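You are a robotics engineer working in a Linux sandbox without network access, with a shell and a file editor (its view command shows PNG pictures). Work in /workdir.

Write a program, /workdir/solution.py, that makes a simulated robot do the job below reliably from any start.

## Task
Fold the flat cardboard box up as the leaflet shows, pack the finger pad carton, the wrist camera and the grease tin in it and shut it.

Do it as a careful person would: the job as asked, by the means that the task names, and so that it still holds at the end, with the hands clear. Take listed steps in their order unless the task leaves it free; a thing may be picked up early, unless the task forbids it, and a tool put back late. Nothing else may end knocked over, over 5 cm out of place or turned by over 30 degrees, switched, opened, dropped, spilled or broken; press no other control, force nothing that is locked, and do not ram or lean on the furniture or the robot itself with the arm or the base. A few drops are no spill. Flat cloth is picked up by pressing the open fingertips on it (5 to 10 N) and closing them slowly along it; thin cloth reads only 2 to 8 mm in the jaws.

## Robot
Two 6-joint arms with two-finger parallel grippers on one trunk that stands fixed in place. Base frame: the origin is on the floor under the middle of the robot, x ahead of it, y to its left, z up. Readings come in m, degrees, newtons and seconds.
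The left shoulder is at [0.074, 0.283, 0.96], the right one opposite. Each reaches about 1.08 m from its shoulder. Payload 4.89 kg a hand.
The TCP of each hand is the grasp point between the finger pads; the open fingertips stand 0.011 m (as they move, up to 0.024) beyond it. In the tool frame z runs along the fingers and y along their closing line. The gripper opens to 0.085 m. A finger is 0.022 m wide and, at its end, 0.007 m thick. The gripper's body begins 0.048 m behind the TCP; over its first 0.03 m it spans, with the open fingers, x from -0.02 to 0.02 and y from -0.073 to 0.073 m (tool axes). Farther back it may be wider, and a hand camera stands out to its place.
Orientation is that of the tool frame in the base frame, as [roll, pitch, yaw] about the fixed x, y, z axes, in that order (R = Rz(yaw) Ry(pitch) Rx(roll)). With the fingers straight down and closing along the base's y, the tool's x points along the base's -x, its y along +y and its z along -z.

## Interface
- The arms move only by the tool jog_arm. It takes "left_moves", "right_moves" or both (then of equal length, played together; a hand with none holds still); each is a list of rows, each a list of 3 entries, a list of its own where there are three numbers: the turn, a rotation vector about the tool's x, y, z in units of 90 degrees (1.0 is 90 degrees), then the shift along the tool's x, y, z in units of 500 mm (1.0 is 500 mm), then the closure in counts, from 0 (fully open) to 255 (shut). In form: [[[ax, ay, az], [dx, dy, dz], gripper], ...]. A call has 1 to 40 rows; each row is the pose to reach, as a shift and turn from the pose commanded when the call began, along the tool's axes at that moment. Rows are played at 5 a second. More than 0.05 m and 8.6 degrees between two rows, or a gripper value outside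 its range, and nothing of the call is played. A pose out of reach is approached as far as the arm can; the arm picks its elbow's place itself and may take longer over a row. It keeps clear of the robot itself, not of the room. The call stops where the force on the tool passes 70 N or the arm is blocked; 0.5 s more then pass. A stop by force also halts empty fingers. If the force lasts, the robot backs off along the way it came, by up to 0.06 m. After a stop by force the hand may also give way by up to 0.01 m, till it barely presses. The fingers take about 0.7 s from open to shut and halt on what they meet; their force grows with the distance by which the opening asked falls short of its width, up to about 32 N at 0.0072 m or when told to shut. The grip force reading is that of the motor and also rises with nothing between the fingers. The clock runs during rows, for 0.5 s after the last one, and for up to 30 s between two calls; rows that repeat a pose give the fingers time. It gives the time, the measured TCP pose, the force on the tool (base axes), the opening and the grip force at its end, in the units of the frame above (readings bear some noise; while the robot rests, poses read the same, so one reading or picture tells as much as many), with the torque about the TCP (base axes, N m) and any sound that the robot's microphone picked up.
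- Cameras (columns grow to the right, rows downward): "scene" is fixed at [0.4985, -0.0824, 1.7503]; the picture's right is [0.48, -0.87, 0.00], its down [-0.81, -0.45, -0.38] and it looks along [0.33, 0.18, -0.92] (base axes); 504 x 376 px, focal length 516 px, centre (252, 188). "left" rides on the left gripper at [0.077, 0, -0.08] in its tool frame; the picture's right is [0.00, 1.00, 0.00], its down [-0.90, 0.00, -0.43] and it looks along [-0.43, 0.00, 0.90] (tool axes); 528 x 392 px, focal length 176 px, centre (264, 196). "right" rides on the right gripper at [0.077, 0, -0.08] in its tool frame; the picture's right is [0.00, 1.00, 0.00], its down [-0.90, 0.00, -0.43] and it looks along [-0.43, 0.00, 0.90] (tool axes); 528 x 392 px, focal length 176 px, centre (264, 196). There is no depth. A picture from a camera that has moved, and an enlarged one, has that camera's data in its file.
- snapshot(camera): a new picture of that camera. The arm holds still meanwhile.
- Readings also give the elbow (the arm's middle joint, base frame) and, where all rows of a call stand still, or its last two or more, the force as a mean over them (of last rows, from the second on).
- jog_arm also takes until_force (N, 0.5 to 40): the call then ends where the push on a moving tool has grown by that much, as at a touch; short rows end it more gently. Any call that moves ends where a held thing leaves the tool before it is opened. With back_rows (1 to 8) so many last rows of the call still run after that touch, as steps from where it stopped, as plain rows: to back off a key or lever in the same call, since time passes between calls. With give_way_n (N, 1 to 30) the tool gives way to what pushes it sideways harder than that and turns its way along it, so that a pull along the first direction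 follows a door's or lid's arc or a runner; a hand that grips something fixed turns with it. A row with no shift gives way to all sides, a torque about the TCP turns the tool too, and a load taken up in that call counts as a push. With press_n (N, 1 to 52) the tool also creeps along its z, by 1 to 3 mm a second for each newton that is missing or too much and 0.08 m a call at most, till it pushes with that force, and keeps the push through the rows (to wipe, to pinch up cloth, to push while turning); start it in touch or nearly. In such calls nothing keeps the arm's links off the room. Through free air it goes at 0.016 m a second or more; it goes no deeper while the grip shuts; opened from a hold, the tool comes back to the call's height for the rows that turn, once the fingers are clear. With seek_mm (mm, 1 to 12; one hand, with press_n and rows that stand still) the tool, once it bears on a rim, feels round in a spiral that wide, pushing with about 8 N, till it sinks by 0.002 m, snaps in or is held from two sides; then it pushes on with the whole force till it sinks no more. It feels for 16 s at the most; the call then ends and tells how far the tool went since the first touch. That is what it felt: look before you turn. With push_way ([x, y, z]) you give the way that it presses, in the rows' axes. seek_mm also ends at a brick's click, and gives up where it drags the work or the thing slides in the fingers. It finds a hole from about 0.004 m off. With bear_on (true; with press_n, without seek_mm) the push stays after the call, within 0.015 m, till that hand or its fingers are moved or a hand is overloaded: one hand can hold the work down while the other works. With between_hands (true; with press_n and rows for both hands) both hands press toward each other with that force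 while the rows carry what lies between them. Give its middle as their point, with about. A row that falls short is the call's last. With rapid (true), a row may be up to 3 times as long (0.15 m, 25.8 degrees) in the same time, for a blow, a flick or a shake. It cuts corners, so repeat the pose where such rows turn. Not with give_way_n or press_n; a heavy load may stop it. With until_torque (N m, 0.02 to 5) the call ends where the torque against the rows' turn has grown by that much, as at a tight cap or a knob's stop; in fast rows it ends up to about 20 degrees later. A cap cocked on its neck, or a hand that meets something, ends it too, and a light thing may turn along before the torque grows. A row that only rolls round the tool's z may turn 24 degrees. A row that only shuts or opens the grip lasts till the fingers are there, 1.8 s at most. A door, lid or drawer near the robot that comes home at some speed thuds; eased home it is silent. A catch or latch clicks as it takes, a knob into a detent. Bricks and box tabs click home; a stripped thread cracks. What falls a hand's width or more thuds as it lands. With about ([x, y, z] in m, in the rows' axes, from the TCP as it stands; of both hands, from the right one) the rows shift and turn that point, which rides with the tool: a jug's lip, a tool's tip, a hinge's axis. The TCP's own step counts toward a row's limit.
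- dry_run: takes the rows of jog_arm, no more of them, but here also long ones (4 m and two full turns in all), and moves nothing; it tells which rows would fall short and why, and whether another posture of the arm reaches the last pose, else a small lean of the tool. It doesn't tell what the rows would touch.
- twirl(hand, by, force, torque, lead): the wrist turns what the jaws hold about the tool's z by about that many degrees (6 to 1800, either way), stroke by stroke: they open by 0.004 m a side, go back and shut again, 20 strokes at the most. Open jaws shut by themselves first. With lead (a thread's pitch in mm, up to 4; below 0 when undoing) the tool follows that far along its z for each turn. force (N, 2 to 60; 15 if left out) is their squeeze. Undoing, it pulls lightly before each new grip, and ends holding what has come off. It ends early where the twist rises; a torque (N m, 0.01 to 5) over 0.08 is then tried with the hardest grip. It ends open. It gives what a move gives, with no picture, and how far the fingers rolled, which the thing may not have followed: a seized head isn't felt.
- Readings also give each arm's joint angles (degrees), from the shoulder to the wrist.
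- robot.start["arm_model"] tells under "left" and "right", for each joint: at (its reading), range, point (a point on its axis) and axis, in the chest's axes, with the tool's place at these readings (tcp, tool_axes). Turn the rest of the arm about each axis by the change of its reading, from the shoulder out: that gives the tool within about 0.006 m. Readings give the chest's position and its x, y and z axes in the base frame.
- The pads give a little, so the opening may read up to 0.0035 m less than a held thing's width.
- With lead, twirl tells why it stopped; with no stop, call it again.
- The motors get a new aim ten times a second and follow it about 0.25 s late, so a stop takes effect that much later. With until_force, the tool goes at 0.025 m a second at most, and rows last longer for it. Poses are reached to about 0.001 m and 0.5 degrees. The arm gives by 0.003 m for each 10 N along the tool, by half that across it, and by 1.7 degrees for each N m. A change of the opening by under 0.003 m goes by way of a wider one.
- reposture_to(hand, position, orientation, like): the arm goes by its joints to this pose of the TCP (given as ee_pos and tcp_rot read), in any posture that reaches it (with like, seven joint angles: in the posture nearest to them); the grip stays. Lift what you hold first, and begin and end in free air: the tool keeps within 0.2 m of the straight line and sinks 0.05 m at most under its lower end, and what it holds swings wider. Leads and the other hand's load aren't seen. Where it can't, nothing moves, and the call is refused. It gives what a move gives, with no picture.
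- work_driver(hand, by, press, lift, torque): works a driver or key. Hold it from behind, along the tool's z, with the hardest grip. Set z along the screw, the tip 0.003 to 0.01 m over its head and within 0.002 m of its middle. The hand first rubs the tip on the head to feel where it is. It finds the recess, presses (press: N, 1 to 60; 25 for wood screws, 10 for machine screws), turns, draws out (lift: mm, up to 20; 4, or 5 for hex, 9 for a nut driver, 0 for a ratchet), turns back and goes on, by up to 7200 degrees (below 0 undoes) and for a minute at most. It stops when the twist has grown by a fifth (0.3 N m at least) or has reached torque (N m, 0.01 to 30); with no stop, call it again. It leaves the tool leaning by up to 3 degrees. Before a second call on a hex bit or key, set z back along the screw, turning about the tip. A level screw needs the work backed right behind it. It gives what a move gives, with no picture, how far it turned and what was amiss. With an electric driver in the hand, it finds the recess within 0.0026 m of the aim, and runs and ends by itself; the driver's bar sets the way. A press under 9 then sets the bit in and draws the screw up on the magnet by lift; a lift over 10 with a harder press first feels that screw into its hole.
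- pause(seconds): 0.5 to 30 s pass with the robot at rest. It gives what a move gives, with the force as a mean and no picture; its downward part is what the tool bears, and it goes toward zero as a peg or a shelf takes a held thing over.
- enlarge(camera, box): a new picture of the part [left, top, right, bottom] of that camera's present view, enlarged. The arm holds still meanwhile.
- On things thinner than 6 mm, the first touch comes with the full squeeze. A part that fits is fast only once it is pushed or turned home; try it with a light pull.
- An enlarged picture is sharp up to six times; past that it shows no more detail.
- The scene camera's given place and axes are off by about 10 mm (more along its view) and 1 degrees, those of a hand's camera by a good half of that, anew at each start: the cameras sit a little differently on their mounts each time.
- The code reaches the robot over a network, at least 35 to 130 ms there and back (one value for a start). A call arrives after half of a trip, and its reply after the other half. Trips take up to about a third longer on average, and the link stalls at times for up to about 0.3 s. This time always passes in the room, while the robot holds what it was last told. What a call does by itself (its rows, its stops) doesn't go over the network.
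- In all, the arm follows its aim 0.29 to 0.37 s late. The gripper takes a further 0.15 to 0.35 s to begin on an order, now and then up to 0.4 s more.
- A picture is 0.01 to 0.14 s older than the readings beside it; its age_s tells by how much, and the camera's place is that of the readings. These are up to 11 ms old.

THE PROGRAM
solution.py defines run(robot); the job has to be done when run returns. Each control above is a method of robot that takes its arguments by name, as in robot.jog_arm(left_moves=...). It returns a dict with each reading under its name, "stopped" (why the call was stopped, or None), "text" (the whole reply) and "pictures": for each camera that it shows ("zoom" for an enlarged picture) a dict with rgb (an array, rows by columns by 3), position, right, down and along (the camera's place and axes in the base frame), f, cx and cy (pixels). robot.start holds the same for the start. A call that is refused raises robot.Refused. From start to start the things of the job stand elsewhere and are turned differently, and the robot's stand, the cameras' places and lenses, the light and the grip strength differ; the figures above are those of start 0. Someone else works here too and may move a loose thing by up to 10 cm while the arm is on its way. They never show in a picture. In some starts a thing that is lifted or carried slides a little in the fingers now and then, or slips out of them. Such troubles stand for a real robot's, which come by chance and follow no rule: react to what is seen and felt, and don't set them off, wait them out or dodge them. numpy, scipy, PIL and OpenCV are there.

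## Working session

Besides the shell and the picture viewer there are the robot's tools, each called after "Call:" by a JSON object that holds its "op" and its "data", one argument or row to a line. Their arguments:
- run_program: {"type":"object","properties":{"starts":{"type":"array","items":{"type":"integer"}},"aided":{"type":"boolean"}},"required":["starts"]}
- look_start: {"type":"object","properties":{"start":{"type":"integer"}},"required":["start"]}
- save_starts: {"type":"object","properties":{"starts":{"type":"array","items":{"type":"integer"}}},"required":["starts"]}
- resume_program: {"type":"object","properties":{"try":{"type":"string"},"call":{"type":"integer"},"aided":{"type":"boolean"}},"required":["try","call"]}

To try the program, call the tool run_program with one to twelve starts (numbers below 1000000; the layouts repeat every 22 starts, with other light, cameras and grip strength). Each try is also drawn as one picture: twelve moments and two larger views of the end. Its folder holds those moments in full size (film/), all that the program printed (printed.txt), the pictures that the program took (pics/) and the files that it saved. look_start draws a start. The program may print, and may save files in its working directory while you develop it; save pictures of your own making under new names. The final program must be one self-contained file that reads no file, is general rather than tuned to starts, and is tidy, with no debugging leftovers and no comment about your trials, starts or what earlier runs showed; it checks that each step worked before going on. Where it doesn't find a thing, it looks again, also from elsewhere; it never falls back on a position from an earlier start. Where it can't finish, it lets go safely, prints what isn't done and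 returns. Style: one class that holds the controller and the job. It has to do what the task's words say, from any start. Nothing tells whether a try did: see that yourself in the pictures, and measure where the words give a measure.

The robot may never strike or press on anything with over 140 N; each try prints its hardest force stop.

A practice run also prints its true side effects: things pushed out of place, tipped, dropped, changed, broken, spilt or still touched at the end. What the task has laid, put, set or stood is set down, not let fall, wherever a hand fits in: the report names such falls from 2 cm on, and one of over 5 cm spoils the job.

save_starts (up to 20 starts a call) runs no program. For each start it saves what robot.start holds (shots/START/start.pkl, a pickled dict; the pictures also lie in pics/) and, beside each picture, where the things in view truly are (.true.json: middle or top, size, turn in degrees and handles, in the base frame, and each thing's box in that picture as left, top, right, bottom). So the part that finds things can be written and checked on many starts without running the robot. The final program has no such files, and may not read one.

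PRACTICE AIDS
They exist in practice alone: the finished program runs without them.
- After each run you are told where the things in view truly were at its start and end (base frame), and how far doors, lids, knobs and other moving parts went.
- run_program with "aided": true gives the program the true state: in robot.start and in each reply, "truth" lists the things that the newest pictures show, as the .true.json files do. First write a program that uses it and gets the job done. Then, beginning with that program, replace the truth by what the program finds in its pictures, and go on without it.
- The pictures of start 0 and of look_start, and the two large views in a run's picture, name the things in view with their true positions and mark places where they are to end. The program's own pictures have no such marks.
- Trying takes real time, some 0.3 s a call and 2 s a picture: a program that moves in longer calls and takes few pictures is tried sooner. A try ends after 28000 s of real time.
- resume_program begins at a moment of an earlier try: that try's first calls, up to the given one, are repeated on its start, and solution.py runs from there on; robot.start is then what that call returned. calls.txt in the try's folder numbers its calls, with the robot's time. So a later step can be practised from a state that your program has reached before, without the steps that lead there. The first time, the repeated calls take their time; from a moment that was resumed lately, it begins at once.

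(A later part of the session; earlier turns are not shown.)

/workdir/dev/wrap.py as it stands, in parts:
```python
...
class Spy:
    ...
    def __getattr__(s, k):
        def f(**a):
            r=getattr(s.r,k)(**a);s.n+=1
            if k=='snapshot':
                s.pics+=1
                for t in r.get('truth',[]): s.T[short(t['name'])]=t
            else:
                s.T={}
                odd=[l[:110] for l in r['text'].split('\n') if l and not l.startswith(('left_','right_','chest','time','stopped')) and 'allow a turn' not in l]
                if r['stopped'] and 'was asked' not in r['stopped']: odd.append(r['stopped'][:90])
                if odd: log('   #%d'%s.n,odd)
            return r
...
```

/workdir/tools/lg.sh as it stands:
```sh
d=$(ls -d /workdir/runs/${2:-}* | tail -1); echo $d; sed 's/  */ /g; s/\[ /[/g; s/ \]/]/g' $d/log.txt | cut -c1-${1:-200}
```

View /workdir/runs/032_start13/film.png

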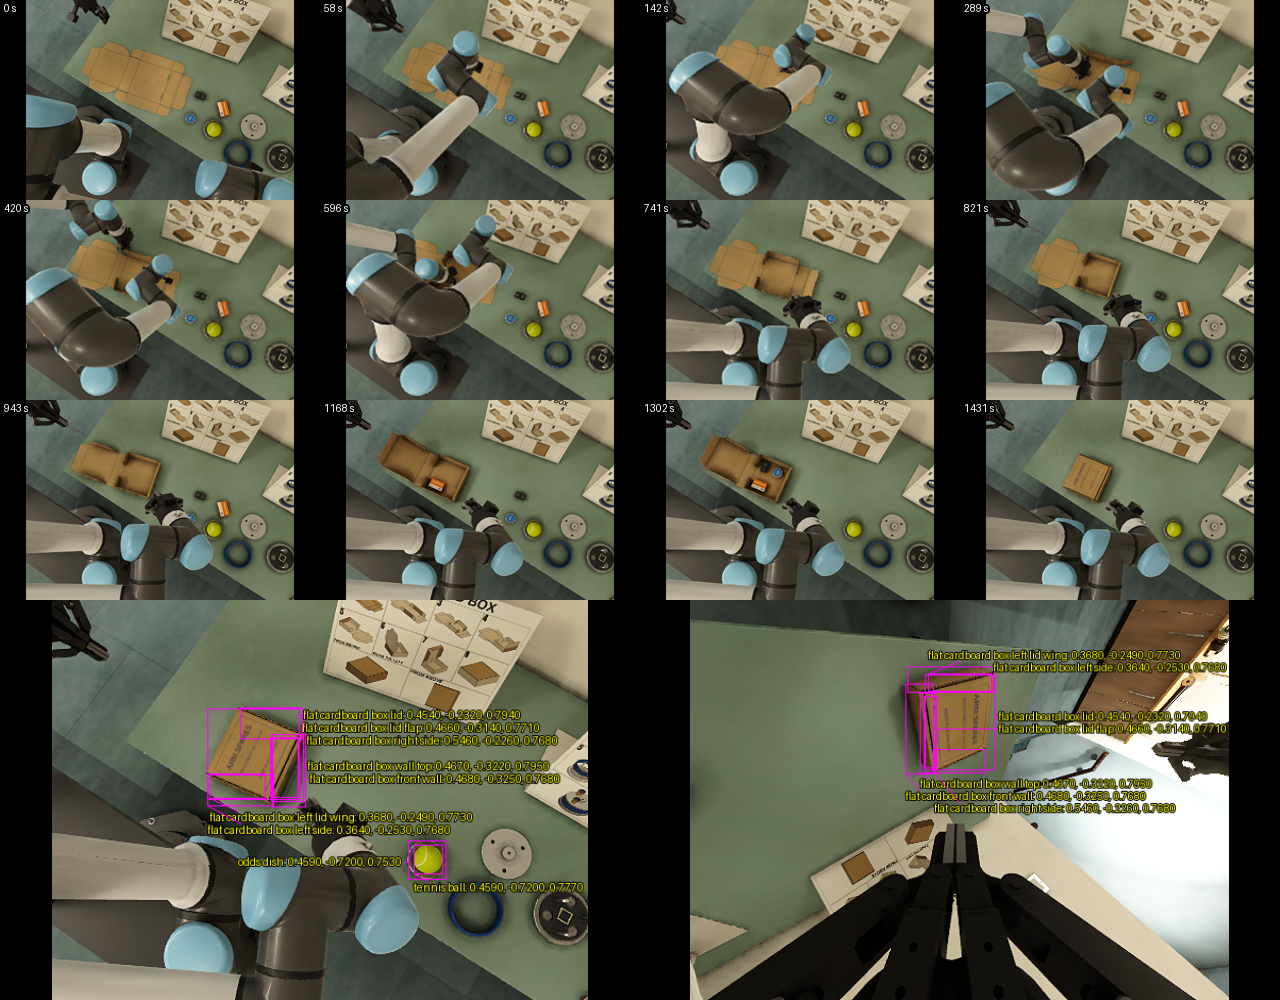

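```bash
cd /workdir && sed -i "s/'chest','time','stopped'/'chest','time','stopped','stops so'/; s/and 'allow a turn' not in l/and 'allow a turn' not in l/; s/odd.append(r\['stopped'\]\[:90\])/odd.append(r['stopped'][11:70])/" dev/wrap.py; cat > tools/lb.sh <<'EOF'
# brief log
sh /workdir/tools/lg.sh 130 $1 | grep -v "^ close 0.[789]\|^ close 1\|^ hold\|^ way .* 1[5678]\|^ f#\|held thing left" | sed 's/ t=[0-9]*//; s/ the / /' | tr '\n' '|' | sed 's/| look #[0-9]*/ >/g; s/folding //g'; echo
EOF
sh tools/lb.sh 032_start4; sh tools/lb.sh 032_start0; for s in 4 0; do sh tools/lg.sh 100 032_start$s | grep -A40 "^raising" | grep "f#\|close" | tr '\n' '|'; echo; done
```

```text
/workdir/runs/032_start4 > 0.74 [7. 1.6 0.7] |survey 0.98 [686.9 61.9 58.8] {'finger pad carton': True, 'wrist camera': True, 'grease tin': False}|near side #34 > 0.98 [0.5 0.2 -0.] ns=83(83) nbe=-36(-36) nfe=-36(-36) |far side #59| slide left [-60. -20. -16.] > 0.98 [0.9 0.1 -0.1] | way left 12 > 0.98 [1.5 0.1 0.] fbe=-34(-33) fs=82(82) |near front ear #98 > 0.99 [1.4 -0.1 0.1] ns=73(73) nfe=82(82) |far front ear #119 > 0.98 [1.4 0.1 0.1] |near back ear #140 > 0.98 [1.7 -0.1 0.1] nbe=81(78) |far back ear #161 > 0.99 [1.5 -0.2 0.1] fbe=84(83) fs=70(72) |squaring near side #182 > 0.99 [1.3 -0.1 0.1] ns=84(83) |squaring far side #201 > 0.99 [1.5 -0. 0.1] fs=82(83) |rolling front wall #220| way right 11| #257 ['heard: click, click'] > 0.99 [1.2 0.8 0.] ns=89(90) nfe=90(90) wt=80(90) iw=99(90) fw=90(90) |near wing #266 > 0.99 [1.2 0.5 -0.1] nw=90(90) fs=89(90) |far wing #291 > 0.99 [1.4 0.5 0.] fw=89(89) |flap #317 > 0.99 [1.2 0.8 -0.1] flap=57(59) |raising lid #342 > 0.99 [1.1 0.8 0.] flap=48(50) lid=10(10) bw=24(24) |packing finger pad carton #364| drag > 0.99 [1.3 0.9 0.1] |packing finger pad carton #376|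 carry left lean 8 span 70 [-46.7 36.] [-1.7 -1. -178.4] > 0.99 [1.1 0.4 -0.1] |packing wrist camera #399| carry right lean 0 span 30 [48. 44.] [0.4 4. -179.5] > 0.98 [1.2 1. -0.1] fbe=81(82) |packing grease tin #422| carry right lean 0 span 46 [48. -28.] None > 0.99 [1.2 0.7 0.1] |shutting lid #449 > 0.95 [1.7 0.5 -0.2] fbe=90(82) lid=93(92) nbe=90(70) bw=88(87) wt=78(90) flap=87(90) iw=101(90) |!! The box is folded, packed and shut.|end calls 477 pics 124 time 1131 real 2108 cpu 178 mem 465|
/workdir/runs/032_start0 > 0.68 [2.7 -1.7 0.1] |survey 0.99 [761.5 126.5 29.5] {'finger pad carton': True, 'wrist camera': True, 'grease tin': False}|near side #26 > 0.99 [-0.2 -0.7 -0.] nfe=-34(-34) ns=82(82) nbe=-34(-34) |far side #51| slide left [-80. 0. 8.] > 0.99 [-0.4 -0.5 0.] nbe=-31(-30)  > 0.99 [-0.4 -0.7 -0.] fbe=-32(-32) |near front ear #91 > 0.99 [-0.4 -0.6 -0.1] nfe=85(78) |far front ear #112| slide left [-20. 20. 0.] > 0.98 [-0.6 -0.5 -0.] | way left 10 > 0.98 [-0.3 -0.7 0.1] |near back ear #147 > 0.99 [-0.4 -0.5 0.1] nbe=83(78) ns=72(72) |far back ear #168 > 0.99 [-0.3 -0.8 -0.] fbe=82(82) |squaring near side #189 > 0.96 [-0.8 -0.6 -0.1] ns=82(83) |squaring far side #208 > 0.97 [-0.6 -0.6 -0.] |rolling front wall #227| #265 ['heard: click, click'] > 0.98 [-0.3 -0.7 -0.] nfe=90(90) ns=89(90) wt=80(90) iw=100(90) fw=90(90) |near wing #274 > 0.99 [-0.3 -0.3 -0.] nw=87(88) |far wing #299 > 0.98 [-0.6 -0.4 -0.] fw=90(90) |flap #324| close 0.69 [0.1 0.3 -0.1] moved [0.3 0.7 -0.1] > 0.98 [-0.8 -0.6 0.] flap=57(58) |raising lid #349 > 0.98 [-0.6 -0.6 0.1] flap=46(47) lid=12(13) bw=23(22) |packing finger pad carton #371| carry left lean 23 span 44 [-40. 43.3] [-1.8 -0.6 -180.] > 0.99 [-0.6 -0.5 -0.1] |packing wrist camera #394| drag > 0.98 [-0.7 -0.5 -0.1] |packing wrist camera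 #406| carry right lean 0 span 30 [32. 52.] [-0.1 1.9 -1.2] > 0.98 [-0.7 -0.6 0.] fbe=80(82) |packing grease tin #429| carry right lean 0 span 46 [48. -28.] None > 0.98 [-0.7 -0.6 0.1] |shutting lid #456 > 0.96 [-0.4 -0.6 0.1] wt=78(90) nbe=90(74) lid=93(92) bw=88(88) flap=87(90) iw=101(90) fbe=90(82) ffe=90(90) fs=89(90) |!! The box is folded, packed and shut.|end calls 484 pics 123 time 1109 real 1931 cpu 180 mem 512|
 close 0.82 [1. 1.6 0.2] moved [-0.6 0.3 0.2]| f#354 l [-0.8 301.2 20.5] [-2. 0.3 6.] | f#356 l [-0.2 203.9 191.4] [0.1 3.1 2.8] | close 0.97 [0.2 0.7 -0.1] moved [-0.5 -0.9 -0.1]| close 0.98 [1. 1.4 -0.2] moved [-0.9 0.5 -0.1]| close 0.98 [0.6 1. -0.3] moved [-0.2 -0.4 -0.1]| close 0.93 [0.7 1.8 -0.] moved [-1.4 0.2 0.1]| f#465 r [-1. -100.6 33.2] [0.2 -3.1 -0.5] | f#468 l [-0.2 48.8 55.3] [-0.8 2.3 4.8] |
 close 0.87 [0.7 0.5 0.2] moved [0.8 1.6 0.]| f#361 l [-0.8 301.6 21.1] [0.9 2.8 4.1] | f#363 l [-1.1 202.1 191.3] [-0.3 2.1 2.7] | close 0.96 [-0.4 -0.5 -0.] moved [0.1 0.2 -0.]| close 0.94 [-0.9 0.8 -0.2] moved [-0.7 1. -0.2]| close 0.96 [-1.2 0.1 -0.1] moved [-0.7 0.3 -0.3]| close 0.88 [-0. 1.3 -0.1] moved [-0.3 2. -0.2]| f#475 l [-1.1 49.1 57.2] [-0.3 2.4 4.7] |
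```

```bash
cd /workdir && ls && wc -l src/*.py && cat tools/build.sh
```

```text
__pycache__
dev
pics
runs
shots
solution.py
src
start0
tools
  300 src/00_head.py
  116 src/05_paths.py
  157 src/10_init.py
  369 src/20_vision.py
  102 src/30_plan.py
  457 src/40_job.py
 1501 total
# usage: [VERB=1 KEEP=0 STOP=name] build.sh [run call]  |  build.sh final
cd /workdir
if [ "$1" = final ]; then cat src/*.py > solution.py; exit; fi
ST=""; [ -n "$1" ] && ST=$(cat runs/$1*/s$(printf %04d $2).txt)
(cat src/*.py; echo "VERB=${VERB:-0};KEEP=${KEEP:-0};STOP='${STOP:-}';CALL0=${2:-0};STATE='$ST'"; cat dev/wrap.py) > solution.py
python -m py_compile solution.py
```

```bash
cd /workdir && cat src/00_head.py src/05_paths.py
```

```text
"""Folds a flat mailer box, packs three things into it and shuts it.

The card springs back, so each crease is bent well past its place by one hand
while the other holds the box down. Every step is written in the box's own
frame: the origin lies on the table under the middle of the box's floor, y
points to the lid and x to the far side. Before each step the box is measured
with the cameras and, if the arms have no room for the step, slid to where they
have. Lengths are in metres, angles in degrees, forces in newtons.
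"""
import itertools
import re
from collections import Counter, namedtuple
from functools import partial

import cv2
import numpy as np
from scipy.optimize import least_squares
from scipy.spatial.transform import Rotation

X, Y, Z = np.eye(3)
HANDS = ('left', 'right')
OTHER = {'left': 'right', 'right': 'left'}
ARM_BASE = {'left': np.array([0.06, 0.42, 0.96]), 'right': np.array([0.06, -0.42, 0.96])}
WIDE = 0.0853    # the jaws' full opening
AMPLE = 0.018    # a margin of so much leaves nothing to be wished
TRIES = 6        # so often a step is tried
TABLE = 0.74     # height of the table top
CARD = 0.003     # thickness of the card
WALL = 0.0565    # height of the finished box
CARRY_HEIGHT = 0.095
SIDES = {'near': -1, 'far': 1}
ENDS = {'front': -1, 'back': 1}

# The board of the leaflet's easel: half its width, how far back its top leans, its height.
EASEL = (0.21, 0.135, 0.265)
EASEL_DEPTH = 0.193

# The things to pack: their length, width and height, and the colour that they are told by.
THINGS = {
    'finger pad carton': ((0.070, 0.044, 0.020), 'orange'),
    'wrist camera': ((0.052, 0.030, 0.019), 'black'),
    'grease tin': ((0.046, 0.046, 0.019), 'blue'),
}

# The grid on which the table and what stands on it are mapped.
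CELL, LEVEL = 0.005, 0.01
GRID = np.stack(np.meshgrid(np.arange(0, 1.5, CELL), np.arange(-1.1, 0.9, CELL), [TABLE], indexing='ij'), -1)[:, :, 0]


def make_panels():
    """The flat blank: name -> (parent, a point of the hinge, the way out from it, corners)."""
    panels = {}

    def add(name, parent, hinge, outward, corners, signs=(1, 1)):
        corners = np.array([(x * signs[0], y * signs[1], 1.5) for x, y in corners]) / 1000
        panels[name] = (parent, outward * hinge / 1000 + Z * CARD / 2, outward, corners)

    def band(y0, half0, y1, half1):
        return [(-half0, y0), (half0, y0), (half1, y1), (-half1, y1)]

    add('floor', None, 0, Y, band(-86.5, 91.5, 86.5, 91.5))
    add('front wall', 'floor', 86.5, -Y, band(-86.5, 91.5, -140, 91.5))
    add('wall top', 'front wall', 140, -Y, band(-140, 88.5, -146.5, 88.5))
    add('inner wall', 'wall top', 146.5, -Y, band(-146.5, 88, -196.5, 86))
    add('back wall', 'floor', 86.5, Y, band(86.5, 91.5, 139.7, 91.5))
    add('lid', 'back wall', 139.7, Y, band(139.7, 87, 302.5, 87))
    add('flap', 'lid', 302.5, Y, band(302.5, 81.5, 347, 70))
    for side, sx in SIDES.items():
        add(f'{side} side', 'floor', 91.5, sx * X, [(91.5, -83.2), (144.5, -83.2), (144.5, 83.2), (91.5, 83.2)], (sx, 1))
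        add(f'{side} tab', 'inner wall', 196.5, -Y, [(34, 196.5), (67, 196.5), (67, 199.3), (34, 199.3)], (sx, -1))
        add(f'{side} wing', 'lid', 87, sx * X,
            [(87, 146), (95, 147.5), (103, 153), (112, 163), (122, 178), (132, 195), (132, 279), (87, 296)], (sx, 1))
        for end, sy in ENDS.items():
            add(f'{side} {end} ear', f'{side} side', 83.2, sy * Y,
                [(95, 83.2), (142.5, 83.2), (142.5, 122), (133, 142.2), (95, 142.2)], (sx, sy))
    return panels


PANELS = make_panels()
TRAY = dict.fromkeys(['front wall', 'wall top', 'inner wall', 'near side', 'far side', 'near front ear', 'far front ear'], 90)
SHUT = dict.fromkeys(['back wall', 'lid', 'flap', 'near wing', 'far wing'], 90)
FLOOR_ROOM = np.array([(-0.074, -0.064), (0.074, 0.072)])  # where things leave the lid's wings and flap free


# ---------------------------------------------------------------- geometry

def unit(vector):
    return vector / np.linalg.norm(vector, axis=-1, keepdims=True)


def ramp(value, zero, one):
    return np.clip((value - zero) / (one - zero), 0, 1)


def swing(start, toward, angle):
    """The direction `start`, turned by `angle` toward a direction square to it."""
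    return start * np.cos(np.radians(angle)) + toward * np.sin(np.radians(angle))


def turn(axis, angle):
    return Rotation.from_rotvec(unit(axis) * angle, degrees=True).as_matrix()


def pose(position, rotation=np.eye(3)):
    frame = np.eye(4)
    frame[:3, :3], frame[:3, 3] = rotation, position
    return frame


def lying(places):
    """Frames on the table for places given as (x, y, yaw)."""
    x, y, yaw = np.moveaxis(np.asarray(places, float), -1, 0)
    cos, sin = np.cos(np.radians(yaw)), np.sin(np.radians(yaw))
    frames = np.tile(pose(Z * TABLE), x.shape + (1, 1))
    frames[..., 0, 0], frames[..., 0, 1], frames[..., 0, 3] = cos, -sin, x
    frames[..., 1, 0], frames[..., 1, 1], frames[..., 1, 3] = sin, cos, y
    return frames


def carry(frames, points):
    """Points given in one frame, or in each of many, in the frame outside."""
    return np.asarray(points) @ np.swapaxes(frames[..., :3, :3], -1, -2) + frames[..., None, :3, 3]


def lattice(*axes):
    return np.stack(np.meshgrid(*axes, indexing='ij'), -1).reshape(-1, len(axes))


def glide(start, goal, step, step_angle=8):
    """Evenly spaced poses after `start` up to `goal`."""
    shift = goal[:3, 3] - start[:3, 3]
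    twist = Rotation.from_matrix(start[:3, :3].T @ goal[:3, :3]).as_rotvec(degrees=True)
    count = int(max(np.linalg.norm(shift) / step, np.linalg.norm(twist) / step_angle)) + 1
    return [pose(start[:3, 3] + shift * t, start[:3, :3] @ Rotation.from_rotvec(twist * t, degrees=True).as_matrix())
            for t in np.linspace(0, 1, count + 1)[1:]]


def rim(corners, step):
    """Points along a polygon's edges, and the edge's direction at each."""
    points, ways = [], []
    for start, end in zip(corners, np.roll(corners, -1, axis=0)):
        count = int(np.linalg.norm(end - start) / step) + 1
        points += [start + (end - start) * (k + 0.5) / count for k in range(count)]
        ways += [unit(end - start)] * count
    return np.array(points), np.array(ways)


def inset(corners, points):
    """How far points lie inside a convex polygon, seen from above."""
    edges = unit(np.roll(corners, -1, axis=0)[:, :2] - corners[:, :2])
    normals = edges[:, ::-1] * (-1, 1)
    normals *= np.sign(((corners.mean(0) - corners)[:, :2] * normals).sum(1))[:, None]
    return (points[..., :2] @ normals.T - (corners[:, :2] * normals).sum(1)).min(-1)


# ---------------------------------------------------------------- the box

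def panel_frames(bends):
    """For each panel, the frame that takes its flat points to where the bent creases put them."""
    frames = {None: np.eye(4)}
    for name, (parent, hinge, outward, _) in PANELS.items():
        frames[name] = frames[parent]
        if bends.get(name):
            rotation = turn(np.cross(outward, Z), bends[name])
            frames[name] = frames[parent] @ pose(hinge - rotation @ hinge, rotation)
    return frames


def panel_points(bends, step=0.015, names=PANELS):
    """Points spread over the panels, in the box's frame."""
    frames, points = panel_frames(bends), []
    for name in names:
        corners = PANELS[name][3]
        low, high = corners.min(0), corners.max(0)
        flat = lattice(np.arange(low[0] + step / 2, high[0], step), np.arange(low[1] + step / 2, high[1], step), [CARD / 2])
        points.append(carry(frames[name], np.r_[flat[inset(corners, flat) > 0], corners]))
    return np.concatenate(points)


# ---------------------------------------------------------------- the robot

def tool(camera_side, lean=0, lean_to=X):
    """Fingers down with the camera to one side, and the wrist leaning over toward `lean_to`."""
    return turn(np.cross(Z, lean_to), lean) @ np.column_stack([camera_side, np.cross(camera_side, Z), -Z])


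def finger_reach(width):
    """How far the fingertips stand beyond the TCP; they swing forward as the jaws shut."""
    return 0.011 + 0.94 * (np.sqrt(0.05706 ** 2 - (width / 2 - 0.005) ** 2) - 0.043)


def tip(point, rotation, width=0.0, lead=np.zeros(3)):
    """A waypoint (TCP pose, opening) with the fingertips at `point`: their middle, or their edge toward `lead`."""
    edge = np.clip(8 * lead @ rotation[:, :2], -1, 1) * (0.011, width / 2 + 0.007)
    return pose(point - rotation @ np.append(edge, finger_reach(width)), rotation), width


def shifted(waypoint, shift):
    return pose(shift) @ waypoint[0], waypoint[1]


def hand_balls(width):
    """Balls (x, y, z, radius) round the hand in its own frame, from the fingertips back."""
    reach, half = finger_reach(width), width / 2
    pairs = [(half + 0.002, reach - 0.012, 0.012), (half + 0.003, reach - 0.034, 0.016),
             (0.016 + 0.8 * half, -0.038, 0.019), (0.054, -0.068, 0.023)]
    return np.array([(0, sign * y, z, radius) for y, z, radius in pairs for sign in (-1, 1)] + [
        (0, 0, -0.075, 0.03), (0.08, 0, -0.09, 0.028), (0.05, 0, -0.11, 0.022), (-0.04, 0, -0.096, 0.024)] + [
        (0, 0, z, 0.042) for z in np.linspace(-0.115, -0.275, 5)])


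def arm_body(hand, tcp, width):
    """Balls round an arm for TCP poses: their centres, their radii, and the slack to the limits of reach."""
    side, base = (1 if hand == 'left' else -1), ARM_BASE[hand]
    wrist = tcp[..., :3, 3] - 0.242 * tcp[..., :3, 2]
    out = wrist - base
    radial = np.hypot(out[..., 0], out[..., 1])
    pan = (np.arctan2(out[..., 1], out[..., 0]) + side * np.arcsin(np.minimum(0.134 / radial, 1)))[..., None]
    ahead = np.cos(pan) * X + np.sin(pan) * Y
    inward = side * np.cross(ahead, Z)
    link = unit(side * np.cross(inward, tcp[..., :3, 2]))
    joint = wrist - 0.1 * link
    forward, up = ((joint - base) * ahead).sum(-1), (joint - base)[..., 2]
    span = np.hypot(forward, up)
    raised = np.arccos(np.clip((span ** 2 + 0.425 ** 2 - 0.392 ** 2) / (2 * 0.425 * span), -1, 1))
    pitch = (np.arctan2(up, forward) + raised)[..., None]
    elbow = base + 0.425 * (np.cos(pitch) * ahead + np.sin(pitch) * Z)
    roll = np.arctan2((tcp[..., :3, 1] * link).sum(-1), -(tcp[..., :3, 0] * link).sum(-1))
    slack = np.minimum.reduce([0.803 - span, span - 0.18, radial - 0.255, tcp[..., 0, 3] - 0.21, wrist[..., 0] - 0.19,
                               (170 - np.degrees(np.abs(roll))) * 0.003])
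    housing = joint - 0.127 * inward
    arm = [(joint + link * t, 0.043) for t in (-0.028, 0.015, 0.058)] + [(joint - inward * t, 0.043) for t in (0.04, 0.08)]
    arm += [(housing + (elbow - housing) * t, 0.056) for t in np.linspace(0, 1, 7)[:-1]] + [(elbow, 0.065)]
    arm += [(base + 0.138 * inward + (elbow - base) * t, 0.066) for t in np.linspace(0, 1, 6)]
    balls = hand_balls(width)
    centres = np.concatenate([carry(tcp, balls[:, :3]), np.stack([centre for centre, _ in arm], -2)], -2)
    return centres, np.append(balls[:, 3], [radius for _, radius in arm]), slack


def gap(centres, radii, other_centres, other_radii):
    """The least distance between two sets of balls."""
    squares = ((centres ** 2).sum(-1)[..., :, None] + (other_centres ** 2).sum(-1)[..., None, :]
               - 2 * centres @ np.swapaxes(other_centres, -1, -2))
    return (np.sqrt(np.abs(squares)) - radii[:, None] - other_radii).min((-1, -2))


def hand_gap(points, waypoint, first=4):
    """How far the hand, from its ball `first` on (the fingers are 0 to 3), stays from points."""
    balls = hand_balls(waypoint[1])[first:]
    return gap(carry(waypoint[0], balls[:, :3]), balls[:, 3], points, np.zeros(len(points)))


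def clear_of(points, waypoints):
    return [waypoint for waypoint in waypoints if hand_gap(points, waypoint) > 0.005]


# ---------------------------------------------------------------- pictures

def project(view, points):
    local = (points - view['eye'][:3, 3]) @ view['eye'][:3, :3]
    return local[..., :2] / np.maximum(local[..., 2:], 1e-3) * view['f'] + view['centre']


def sample(image, pixels):
    """The image's values at pixels of any shape; zero outside of it."""
    flat = np.clip(pixels, -9, 9999).astype(np.float32).reshape(-1, 2)
    rows = np.resize(flat, (len(flat) // 1024 + 1, 1024, 2))
    values = cv2.remap(np.asarray(image, np.float32), rows, None, cv2.INTER_LINEAR)
    return values.ravel()[:len(flat)].reshape(pixels.shape[:-1])


def silhouette(view, place, bends, scale=1):
    """Where the box shows in a view, as a mask."""
    mask = np.zeros(np.multiply(view['clear'].shape, scale), np.uint8)
    frames = panel_frames(bends)
    for name, (*_, corners) in PANELS.items():
        solid = np.r_[corners - Z * CARD / 2, corners + Z * CARD / 2]
        pixels = np.clip(project(view, carry(lying(place) @ frames[name], solid)), -4000, 4000)
        cv2.fillConvexPoly(mask, cv2.convexHull(np.int32(pixels * scale * 16)), 1, shift=4)
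    return mask


def best_place(clues, middle, span, step):
    """The place (x, y, yaw) near `middle` where points fall best on images, and its score.

    A clue is (view, image, points); it scores the image's mean over the points."""
    def score(places):
        frames = lying(places)
        return sum(sample(image, project(view, carry(frames, points))).mean(-1) for view, image, points in clues)

    step = np.array(step, float)
    places = middle + lattice(*[np.arange(-(s // d), s // d + 1) * d for s, d in zip(span, step)])
    for _ in range(5):
        scores = np.concatenate([score(places[i:i + 2000]) for i in range(0, len(places), 2000)])
        best = places[np.argsort(-scores)[:24]]
        step /= 2
        places = np.unique((best[:, None] + lattice(*[(-1, 0, 1)] * 3) * step).reshape(-1, 3).round(6), axis=0)
    return best[0], scores.max()


# ---------------------------------------------------------------- the fingers' paths, in the box's frame

# The free edge of a panel: a point of its hinge, the way out, how far out it lies, and the tool's rotation there.
Edge = namedtuple('Edge', 'hinge outward length rotation')


def at_edge(edge, beyond, angle=0, height=0.0):
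    """The fingertip so far beyond a panel's edge, with the panel lifted by `angle`."""
    point = edge.hinge * (1, 1, 0) + (edge.length + beyond) * swing(edge.outward, Z, angle) + height * Z
    return tip(point, edge.rotation, lead=-edge.outward)


def sweep_path(edge, farthest):
    """Gets behind a lifted panel, lays it over to `farthest` and lets it come back."""
    def behind(angle):
        radius = edge.length - 0.011
        point = edge.hinge - CARD / 2 * swing(edge.outward, Z, angle + 90)
        if angle < 90:
            point = point + edge.length * swing(edge.outward, Z, angle) - np.interp(angle, [45, 90], [0.015, 0.011]) * Z
        else:
            point = point + radius * swing(edge.outward, Z, angle)
        return tip(point, edge.rotation, lead=-edge.outward)

    path = [behind(angle) for angle in np.r_[np.linspace(24, farthest, 36), np.linspace(farthest, farthest / 2.3, 12)]]
    return [shifted(path[0], 0.012 * edge.outward)] + path + [shifted(path[-1], 0.015 * edge.outward + 0.02 * Z)]


def ear_path(sx, sy, rotation):
    """Walks a finger round an ear's hinge from outside till the ear lies along its side, and lets it come back."""
    def behind(angle, distance=0.0):
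        along, face = swing(sy * Y, -sx * X, angle), swing(sy * Y, -sx * X, angle + 90)
        distance += CARD / 2 + abs(face @ rotation[:, :2]) @ (0.011, 0.007)
        return tip(np.array([sx * 0.0915, sy * 0.0832, 0.016]) + 0.04 * along - distance * face, rotation)

    return [behind(-50, 0.008)] + [behind(angle) for angle in np.r_[np.linspace(-50, 170, 36), np.linspace(170, 72, 10)]]


def roll_path(sx):
    """Pushes the front wall up, then opens so that one finger lays the inner wall over, and pinches the two together."""
    x, camera = sx * 0.05, sx * X

    def pushing(angle):
        point = np.array([x, -0.088, CARD / 2 + 0.003 * np.cos(np.radians(angle))]) + 0.086 * swing(-Y, Z, angle)
        return tip(point, tool(camera, 25 - angle / 9, -Y), lead=Y)

    def laying(angle, width):
        point = np.array([x, -0.0835, 0.055]) + 0.038 * swing(Z, Y, angle) - 0.003 * swing(Z, Y, angle + 90)
        rotation = tool(camera, 15 * ramp(angle, 90, 30), -Y)
        return tip(point - np.sign(rotation[1, 1]) * rotation[:, 1] * (width / 2 + 0.007 * ramp(angle, 100, 80)),
                   rotation, width)

    path = [shifted(pushing(3), -0.025 * Y)] + [pushing(angle) for angle in np.linspace(3, 103, 30)]
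    path += [laying(30 + k, 0.0055 * k) for k in range(9)] + [laying(angle, 0.044) for angle in np.linspace(40, 130, 30)]
    return path + [tip((x, -0.0885 + max(width, 0.0095) / 2, z), tool(camera), width)
                   for width, z in ((0.036, 0.025), (0.028, 0.021), (0.02, 0.018), (0.014, 0.018), (0.008, 0.018))]


def raise_path(camera):
    """Closes on the standing flap, swings its hinge round the back wall's foot past upright, and comes half back."""
    def holding(angle):
        rotation = tool(camera, np.interp(angle, [0, 30, 100], [0, 10, 30]), -Y)
        hinge = PANELS['back wall'][1] + np.interp(angle, [0, 20, 100], [0.216, 0.213, 0.212]) * swing(Y, Z, angle)
        return tip(hinge - 0.016 * rotation[:, 2], rotation, CARD)[0], 0.0

    closing = [tip((0, 0.318 - 0.0155 * t, 0.021), tool(camera), 0.05 - 0.047 * t) for t in np.arange(6) / 6]
    return closing + [holding(angle) for angle in np.r_[np.linspace(0.5, 102, 33), np.linspace(102, 55, 12)]]


def shut_paths(camera):
    """The lid hand's three paths: swinging the lid upright; spreading, so that one finger brings the lid over while
    the other stands behind the back wall; and tipping about that finger, so that the first lowers the lid."""
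    def front_finger(point, lean, width=0.0):
        return tip(point, tool(camera, lean, Y), width, lead=-Y)

    def swinging(angle):
        lean = np.interp(angle, [25, 55], [5, 25])
        overlap = 0.035 * swing(Z, Y, lean) * (1, ramp(angle, 95, 65), 1)
        return front_finger(0.0865 * Y + 0.214 * swing(Y, Z, angle) - overlap, lean)

    def on_lid(opening, radius, lean, width):
        point = np.array([0, 0.0865, 0.0547]) + radius * swing(-Y, Z, opening) + CARD / 2 * swing(Z, Y, opening)
        return front_finger(point, lean, width)

    def backing(lean):
        rotation = tool(camera, lean, Y)
        return tip(np.array([0, 0.0885, 0.04]) - np.sign(rotation[1, 1]) * rotation[:, 1] * 0.0425, rotation, 0.085)

    spreading = [on_lid(86 - 6 * t, 0.125 - 0.051 * t, 25, 0.085 * t) for t in np.linspace(0, 1, 14)]
    pushing = [on_lid(a, np.interp(a, [45, 80], [0.08, 0.074]), np.interp(a, [36, 80], [35, 25]), 0.085) for a in np.linspace(80, 36, 24)]
    return [swinging(a) for a in np.linspace(22, 95, 30)], spreading + pushing, [backing(a) for a in np.linspace(35, 20, 16)]


def grasp_pose(camera_side, lean, span):
    """The TCP's pose for gripping a low thing `span` wide that lies at the origin."""
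    rotation = tool(camera_side, lean, camera_side)
    low = 0.003 + 0.011 * abs(np.sin(np.radians(lean)))
    return tip(0.011 * Z + rotation[:, 2] * (0.011 - low) / np.cos(np.radians(lean)), rotation, span)[0]


# A way to carry a thing: the hand, its TCP's pose in the thing's frame, the jaws' opening before and in the grip,
# the TCP's last pose in the box's frame, and the corners of what the thing then covers of the box's floor, if any.
Carry = namedtuple('Carry', 'hand grasp opening span drop extent')

# A step of the job: its ways, the best first, and a call that tells whether it is done. A way is (act, phases):
# the call that does it, and for each of its phases the waypoints of each hand, in the box's frame.
Step = namedtuple('Step', 'name ways done')


def phase(hand, waypoints, hold=None, **needs):
    """One hand comes down to its waypoints and rises from them, while the other stays at `hold`.

    A point given as `backed` must have the table under it."""
    above = [shifted(waypoint, Z * max(0.125 - waypoint[0][2, 3], 0)) for waypoint in (waypoints[0], waypoints[-1])]
    return {hand: list(waypoints) + above, OTHER[hand]: [hold] if hold else [], **needs}
```

```bash
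cd /workdir && cat src/10_init.py src/30_plan.py
```

```text
class BoxPacker:
    """The controller of both arms and the job. A step that cannot go on raises RuntimeError."""

    def __init__(self, robot):
        self.robot = robot
        self.reading = robot.start
        self.aim = {hand: self.tcp(hand) for hand in HANDS}
        self.width = {hand: WIDE for hand in HANDS}
        self.astray = list(HANDS)                # the hands that do not stand back, the last one moved first
        self.tries = Counter()                   # how often each step was begun
        self.heard = ''                          # the sounds picked up
        self.mounts = {camera: np.zeros(6) for camera in ('scene',) + HANDS}
        self.views = []                          # the newest pictures of the whole work place
        self.place = None                        # the box's x, y and yaw
        self.bends = {}                          # the angle at which each bent crease rests
        self.worked = []                         # the creases that were bent since the last look
        self.things = dict.fromkeys(THINGS)      # where the things lie that are still to pack
        self.packed = {}                         # where the others lie, in the box's frame
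        self.table = None                        # the corners of the table top
        self.easel = np.zeros(GRID.shape[:2])    # the height of the leaflet's easel over each cell
        self.clutter = np.zeros(GRID.shape[:2])  # the height of all else that stands on the table
        self.room = None                         # the distance to the nearest obstacle, by level and cell

    # ------------------------------------------------------------ moving

    def tcp(self, hand):
        rotation = Rotation.from_euler('xyz', self.reading[f'{hand}_tcp_rot'], degrees=True)
        return pose(self.reading[f'{hand}_ee_pos'], rotation.as_matrix())

    def body(self, hand):
        return arm_body(hand, self.tcp(hand), self.reading[f'{hand}_opening'])[:2]

    def force(self, hand):
        """The force on a hand, in the box's frame."""
        return np.array(self.reading[f'{hand}_ft_force']) @ lying(self.place)[:3, :3]

    def placed(self, waypoints):
        """Waypoints of the box's frame in the base frame."""
        return [(lying(self.place) @ frame, width) for frame, width in waypoints]

    def move(self, hand, waypoints, step=0.04, **options):
        """Plays waypoints (TCP pose, opening) in rows of at most `step`. Tells whether a touch ended them."""
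        rows, last = [], self.aim[hand]
        for frame, width in waypoints:
            rows += [(between, width) for between in glide(last, frame, step)]
            last = frame
        self.astray = [hand] + [other for other in self.astray if other != hand]
        while rows:
            played, rows, moves = rows[:40], rows[40:], []
            for frame, width in played:
                change = np.linalg.inv(self.aim[hand]) @ frame
                moves.append([(Rotation.from_matrix(change[:3, :3]).as_rotvec(degrees=True) / 90).tolist(),
                              (change[:3, 3] / 0.5).tolist(), float(255 * np.clip(1 - width / WIDE, 0, 1))])
            self.reading = self.robot.jog_arm(**{f'{hand}_moves': moves}, **options)
            self.heard += ''.join(re.findall('heard:.*', self.reading['text']))
            self.aim[hand], self.width[hand] = played[-1]
            stop = self.reading['stopped'] or ''
            if stop or options or np.linalg.norm(self.reading[f'{hand}_ft_force']) < 2:
                self.aim[hand] = self.tcp(hand)
            if 'as much as was asked' in stop:
                return True
            if 'left the tool' in stop:
                row = re.search(r'row (\d+)', stop)
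                return self.move(hand, played[min(int(row[1]), len(played)) - 1 if row else -1:] + rows, step, **options)
            if stop:
                raise RuntimeError(stop)
        return False

    def follow(self, hand, waypoints, step=0.01, **options):
        return self.move(hand, self.placed(waypoints), step, **options)

    def grip(self, hand, width):
        self.move(hand, [(self.aim[hand], width)] * 3)

    def press(self, hand, force, shift=np.zeros(3)):
        """Presses straight down, and keeps it up while the other hand works."""
        frame = pose(shift) @ self.aim[hand]
        self.move(hand, [(frame, self.width[hand])] * 7, press_n=force, bear_on=True, push_way=(-frame[2, :3]).tolist())

    def hold(self, hand, waypoint, force):
        """Sets the shut fingertips on the box and holds it down, without pushing it sideways."""
        self.travel(hand, *self.placed([shifted(waypoint, 0.009 * Z)]))
        if not self.follow(hand, [shifted(waypoint, -0.006 * Z)], 0.002, until_force=4):
            raise RuntimeError('the fingers found nothing to hold')
        self.press(hand, force)
        sideways = np.multiply(self.reading[f'{hand}_ft_force'], (1, 1, 0))
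        if np.linalg.norm(sideways) > 4:
            self.press(hand, force, 0.0002 * sideways)

    def margin(self, hand, poses, width):
        """For TCP poses: the least distance to an obstacle or to the limits of reach, and the arm's balls."""
        centres, radii, slack = arm_body(hand, poses, width)
        over_table = (centres[..., 2] - radii)[..., 6:].min(-1) - TABLE
        return np.minimum.reduce([slack, (self.room_at(centres) - radii).min(-1), over_table + 0.005]), (centres, radii)

    def free_margin(self, hand, poses, width, airborne=True):
        """The margin with the other arm where it is now and, for the `airborne` poses, with the box as well."""
        margin, balls = self.margin(hand, poses, width)
        box = carry(lying(self.place), panel_points(self.bends, 0.03))
        from_box = np.where(airborne, gap(*balls, box, np.full(len(box), 0.015)), 1)
        return np.minimum.reduce([margin, gap(*balls, *self.body(OTHER[hand])), from_box])

    def route(self, hand, start, goal, width=0.0, lowest=0.13):
        """A clear way from one pose to another: up, across and down. None if there is none."""
        base = ARM_BASE[hand]
        ends = np.array([start, goal])
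        inward = unit((base - ends[:, :3, 3]) * (1, 1, 0))
        rolls = np.degrees(np.arctan2(np.cross(inward, ends[:, :3, 0])[:, 2], (inward * ends[:, :3, 0]).sum(1)))
        centre = 12 * np.sign(base[1])  # the middle of the last joint's range
        roll = ((rolls - centre + 180) % 360 - 180 + centre).mean()
        inward = unit(inward.sum(0))
        radius = np.linalg.norm((base - ends[:, :3, 3])[:, :2], axis=1).mean()
        best, best_margin = None, -0.008
        for pull, aside, height in itertools.product((None, 0, 0.12, -0.1, 0.25), (0, 15, -15), (lowest, 0.19, 0.26, 0.34)):
            if pull is None and aside:
                continue
            over = [pose(Z * np.clip(TABLE + height - end[2, 3], 0, 0.26)) @ end for end in ends]
            if pull is not None:
                way = turn(Z, aside) @ inward
                middle = (base - way * (radius - pull)) * (1, 1, 0) + Z * max(TABLE + height, min(ends[:, 2, 3]))
                over.insert(1, pose(middle, tool(turn(Z, roll) @ way, 15 * (radius - pull > 0.7), way)))
            corners = [start] + over + [goal]
            legs = [glide(a, b, 0.025) for a, b in zip(corners, corners[1:])]
            airborne = np.repeat([False] + [True] * (len(legs) - 2) + [False], [len(leg) for leg in legs])
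            margins = self.free_margin(hand, np.array([start] + sum(legs, [])), width, np.append(False, airborne))
            from_ends = np.minimum(np.arange(len(margins)), np.arange(len(margins))[::-1])
            margin = (margins - np.minimum(0.012, min(margins[0], margins[-1]) + 0.002 * from_ends)).min()
            if margin > best_margin:
                best, best_margin = corners[1:], margin
            if margin > -0.003:
                break
        return best

    def travel(self, hand, waypoint, held=0.0):
        """Goes to a waypoint through free air, and makes sure of being there."""
        goal, width = waypoint
        start = self.aim[hand]
        route = self.route(hand, start, goal, max(width, self.width[hand], held), CARRY_HEIGHT if held else 0.13)
        if route is None:
            raise RuntimeError(f'the {hand} hand has no clear way')
        self.move(hand, [(route[0], self.width[hand])] + [(frame, width) for frame in route[1:-1]])
        self.move(hand, [waypoint] * 2, 0.02)
        self.move(hand, [waypoint])
        miss = np.linalg.inv(goal) @ self.tcp(hand) - np.eye(4)
        if np.linalg.norm(miss[:3, 3]) > 0.004 or np.abs(miss[:3, :3]).max() > 0.04:
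            self.move(hand, [(frame, width) for frame in route[-2::-1] + [start]])
            raise RuntimeError(f'the {hand} hand did not get where it should')

    def lift_clear(self, hand):
        """Takes a hand that is down at the work straight up, or back along its fingers if there is more room so."""
        start = self.aim[hand]
        rise = TABLE + 0.12 - start[2, 3]
        if rise > 0.01:
            goals = np.array([pose(way * rise / way[2]) @ start for way in (Z, -start[:3, 2])])
            margins = np.minimum(self.free_margin(hand, goals, self.width[hand], False), 0.005)
            self.move(hand, [(goals[np.argmax(margins)], self.width[hand])], 0.02)

    # ------------------------------------------------------------ making room

    def rate(self, ways, places):
        """For each place of the box, the margin of the roomiest way (ample ones rate alike) and that way's number."""
        frames, known = lying(places), {}
        best, chosen = np.full(len(places), -0.03), np.zeros(len(places), int)

        def posed(hand, waypoint):
            key = hand, waypoint[0].tobytes(), waypoint[1]
            if key not in known:
                margin, (centres, radii) = self.margin(hand, frames @ waypoint[0], waypoint[1])
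                known[key] = margin, np.float32(centres), np.float32(radii)
            return known[key]

        for number, (_, phases) in enumerate(ways):
            margin = np.full(len(places), AMPLE)
            for waypoints, hand in itertools.product(phases, HANDS):
                for waypoint in waypoints[hand]:
                    margin = np.minimum(margin, posed(hand, waypoint)[0])
            for waypoints in phases:
                if 'backed' in waypoints:
                    margin = np.minimum(margin, inset(self.table, carry(frames, [waypoints['backed']])[:, 0]) - 0.02)
                for left, right in itertools.product(waypoints['left'], waypoints['right']):
                    better = margin > best + 0.002
                    if better.any():
                        (_, centres, radii), (_, others, other_radii) = posed('left', left), posed('right', right)
                        between = gap(centres[better], radii, others[better], other_radii)
                        margin[better] = np.minimum(margin[better], between)
            better = margin > best + 0.002
            best[better], chosen[better] = margin[better], number
        return best, chosen

    def standing(self, places):
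        """How well the box stands at places: its distance from obstacles, and from tipping off the table."""
        frames = lying(places)
        clear = self.room_at(carry(frames, panel_points(self.bends, 0.02))).min(-1)
        bearing = [(x, y, 0) for x in (-0.07, 0.07) for y in (-0.07, 0.07)] + [(0, -0.12, 0), (0, 0.2, 0)]
        return clear, inset(self.table, carry(frames, bearing)).min(-1)

    def make_room(self, steps):
        """Gives a way not yet tried for the first step. If it lacks room, slides the box to where it has room, and
        as many of the later steps as can be. A box with things in it is not slid, so packing needs room for all."""
        ways, needed = steps[0].ways, len(steps) if len(steps) <= len(THINGS) + 2 else 1
        for _ in range(3):
            now = min(self.rate(step.ways, [self.place])[0][0] for step in steps[:needed])
            if self.packed or now > 0.003 or not self.slide_for(steps, needed, now):
                break
            self.look()
        (margin,), (chosen,) = self.rate(ways, [self.place])
        if margin < -0.008:
            raise RuntimeError('there is no room for it')
        return ways.pop(chosen)[0]

    def slide_for(self, steps, needed, now):
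        """Slides the box to a place with more room than `now` for the steps; tells whether there is one."""
        shifts = lattice(np.arange(-0.3, 0.31, 0.02), np.arange(-0.3, 0.31, 0.02), np.arange(-48, 49, 8))
        places = self.place + shifts[np.linalg.norm(shifts[:, :2], axis=1) < 0.3]
        places = places[inset(self.table, places) > 0.08]
        clear_now, borne_now = self.standing([self.place])
        for t in (1, 0.15, 0.3, 0.5, 0.75):
            clear, borne = self.standing(self.place + t * (places - self.place))
            places = places[(clear >= min(0.015, clear_now[0] - 0.005 + 0.02 * t)) & (borne >= min(0, borne_now[0] + 0.02 * t))]
        effort = np.linalg.norm((places - self.place) * (1, 1, 0.003), axis=1)
        margins, served = np.full(len(places), AMPLE), np.zeros(len(places))
        alive = np.arange(len(places))
        for number, step in enumerate(steps):
            margin = self.rate(step.ways, places[alive])[0]
            keep = margin > (now + 0.004 if number < needed else 0.008)
            alive, margin = alive[keep], margin[keep]
            margins[alive], served[alive] = np.minimum(margins[alive], margin), number + 1
            alive = alive[margins[alive] > 0.008] if number >= needed - 1 else alive
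            if not len(alive):
                break
        slides = self.slide_ways()
        order = np.argsort(effort - 0.1 * served - 15 * margins)
        for place in places[order[served[order] >= needed][:60]]:
            track = np.linspace(self.place, place, 9)
            room = [self.margin(hand, lying(track) @ frame, width)[0].min() for hand, (frame, width) in slides]
            if max(room) > 0.005:
                self.slide(*slides[np.argmax(np.minimum(room, AMPLE))], track)
                return True
        return False

    def slide_ways(self):
        """Hands and poses with both open fingertips flat on the box's floor."""
        waypoints = [tip(Z * CARD, tool(side, lean, side), 0.06) for lean in (0, -15, 15, -28) for side in (-X, Y, X, -Y)]
        return [(hand, waypoint) for waypoint in clear_of(panel_points(self.bends), waypoints) for hand in HANDS]

    def slide(self, hand, waypoint, track):
        """Presses the open fingertips on the box and takes it along a track of places."""
        self.travel(hand, *self.placed([shifted(waypoint, 0.012 * Z)]))
        self.look_closely()
        if not self.follow(hand, [shifted(waypoint, -0.006 * Z)], 0.002, until_force=4):
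            raise RuntimeError('the fingers found nothing to slide')
        held = np.linalg.inv(lying(self.place)) @ self.aim[hand]
        down = (-held[2, :3]).tolist()
        self.press(hand, 10)
        held = np.linalg.inv(lying(self.place)) @ self.aim[hand]
        self.move(hand, [(frame @ held, waypoint[1]) for frame in lying(track)], 0.012, press_n=10, push_way=down)
        self.place = track[-1]
        self.astray = [hand, OTHER[hand]]
```

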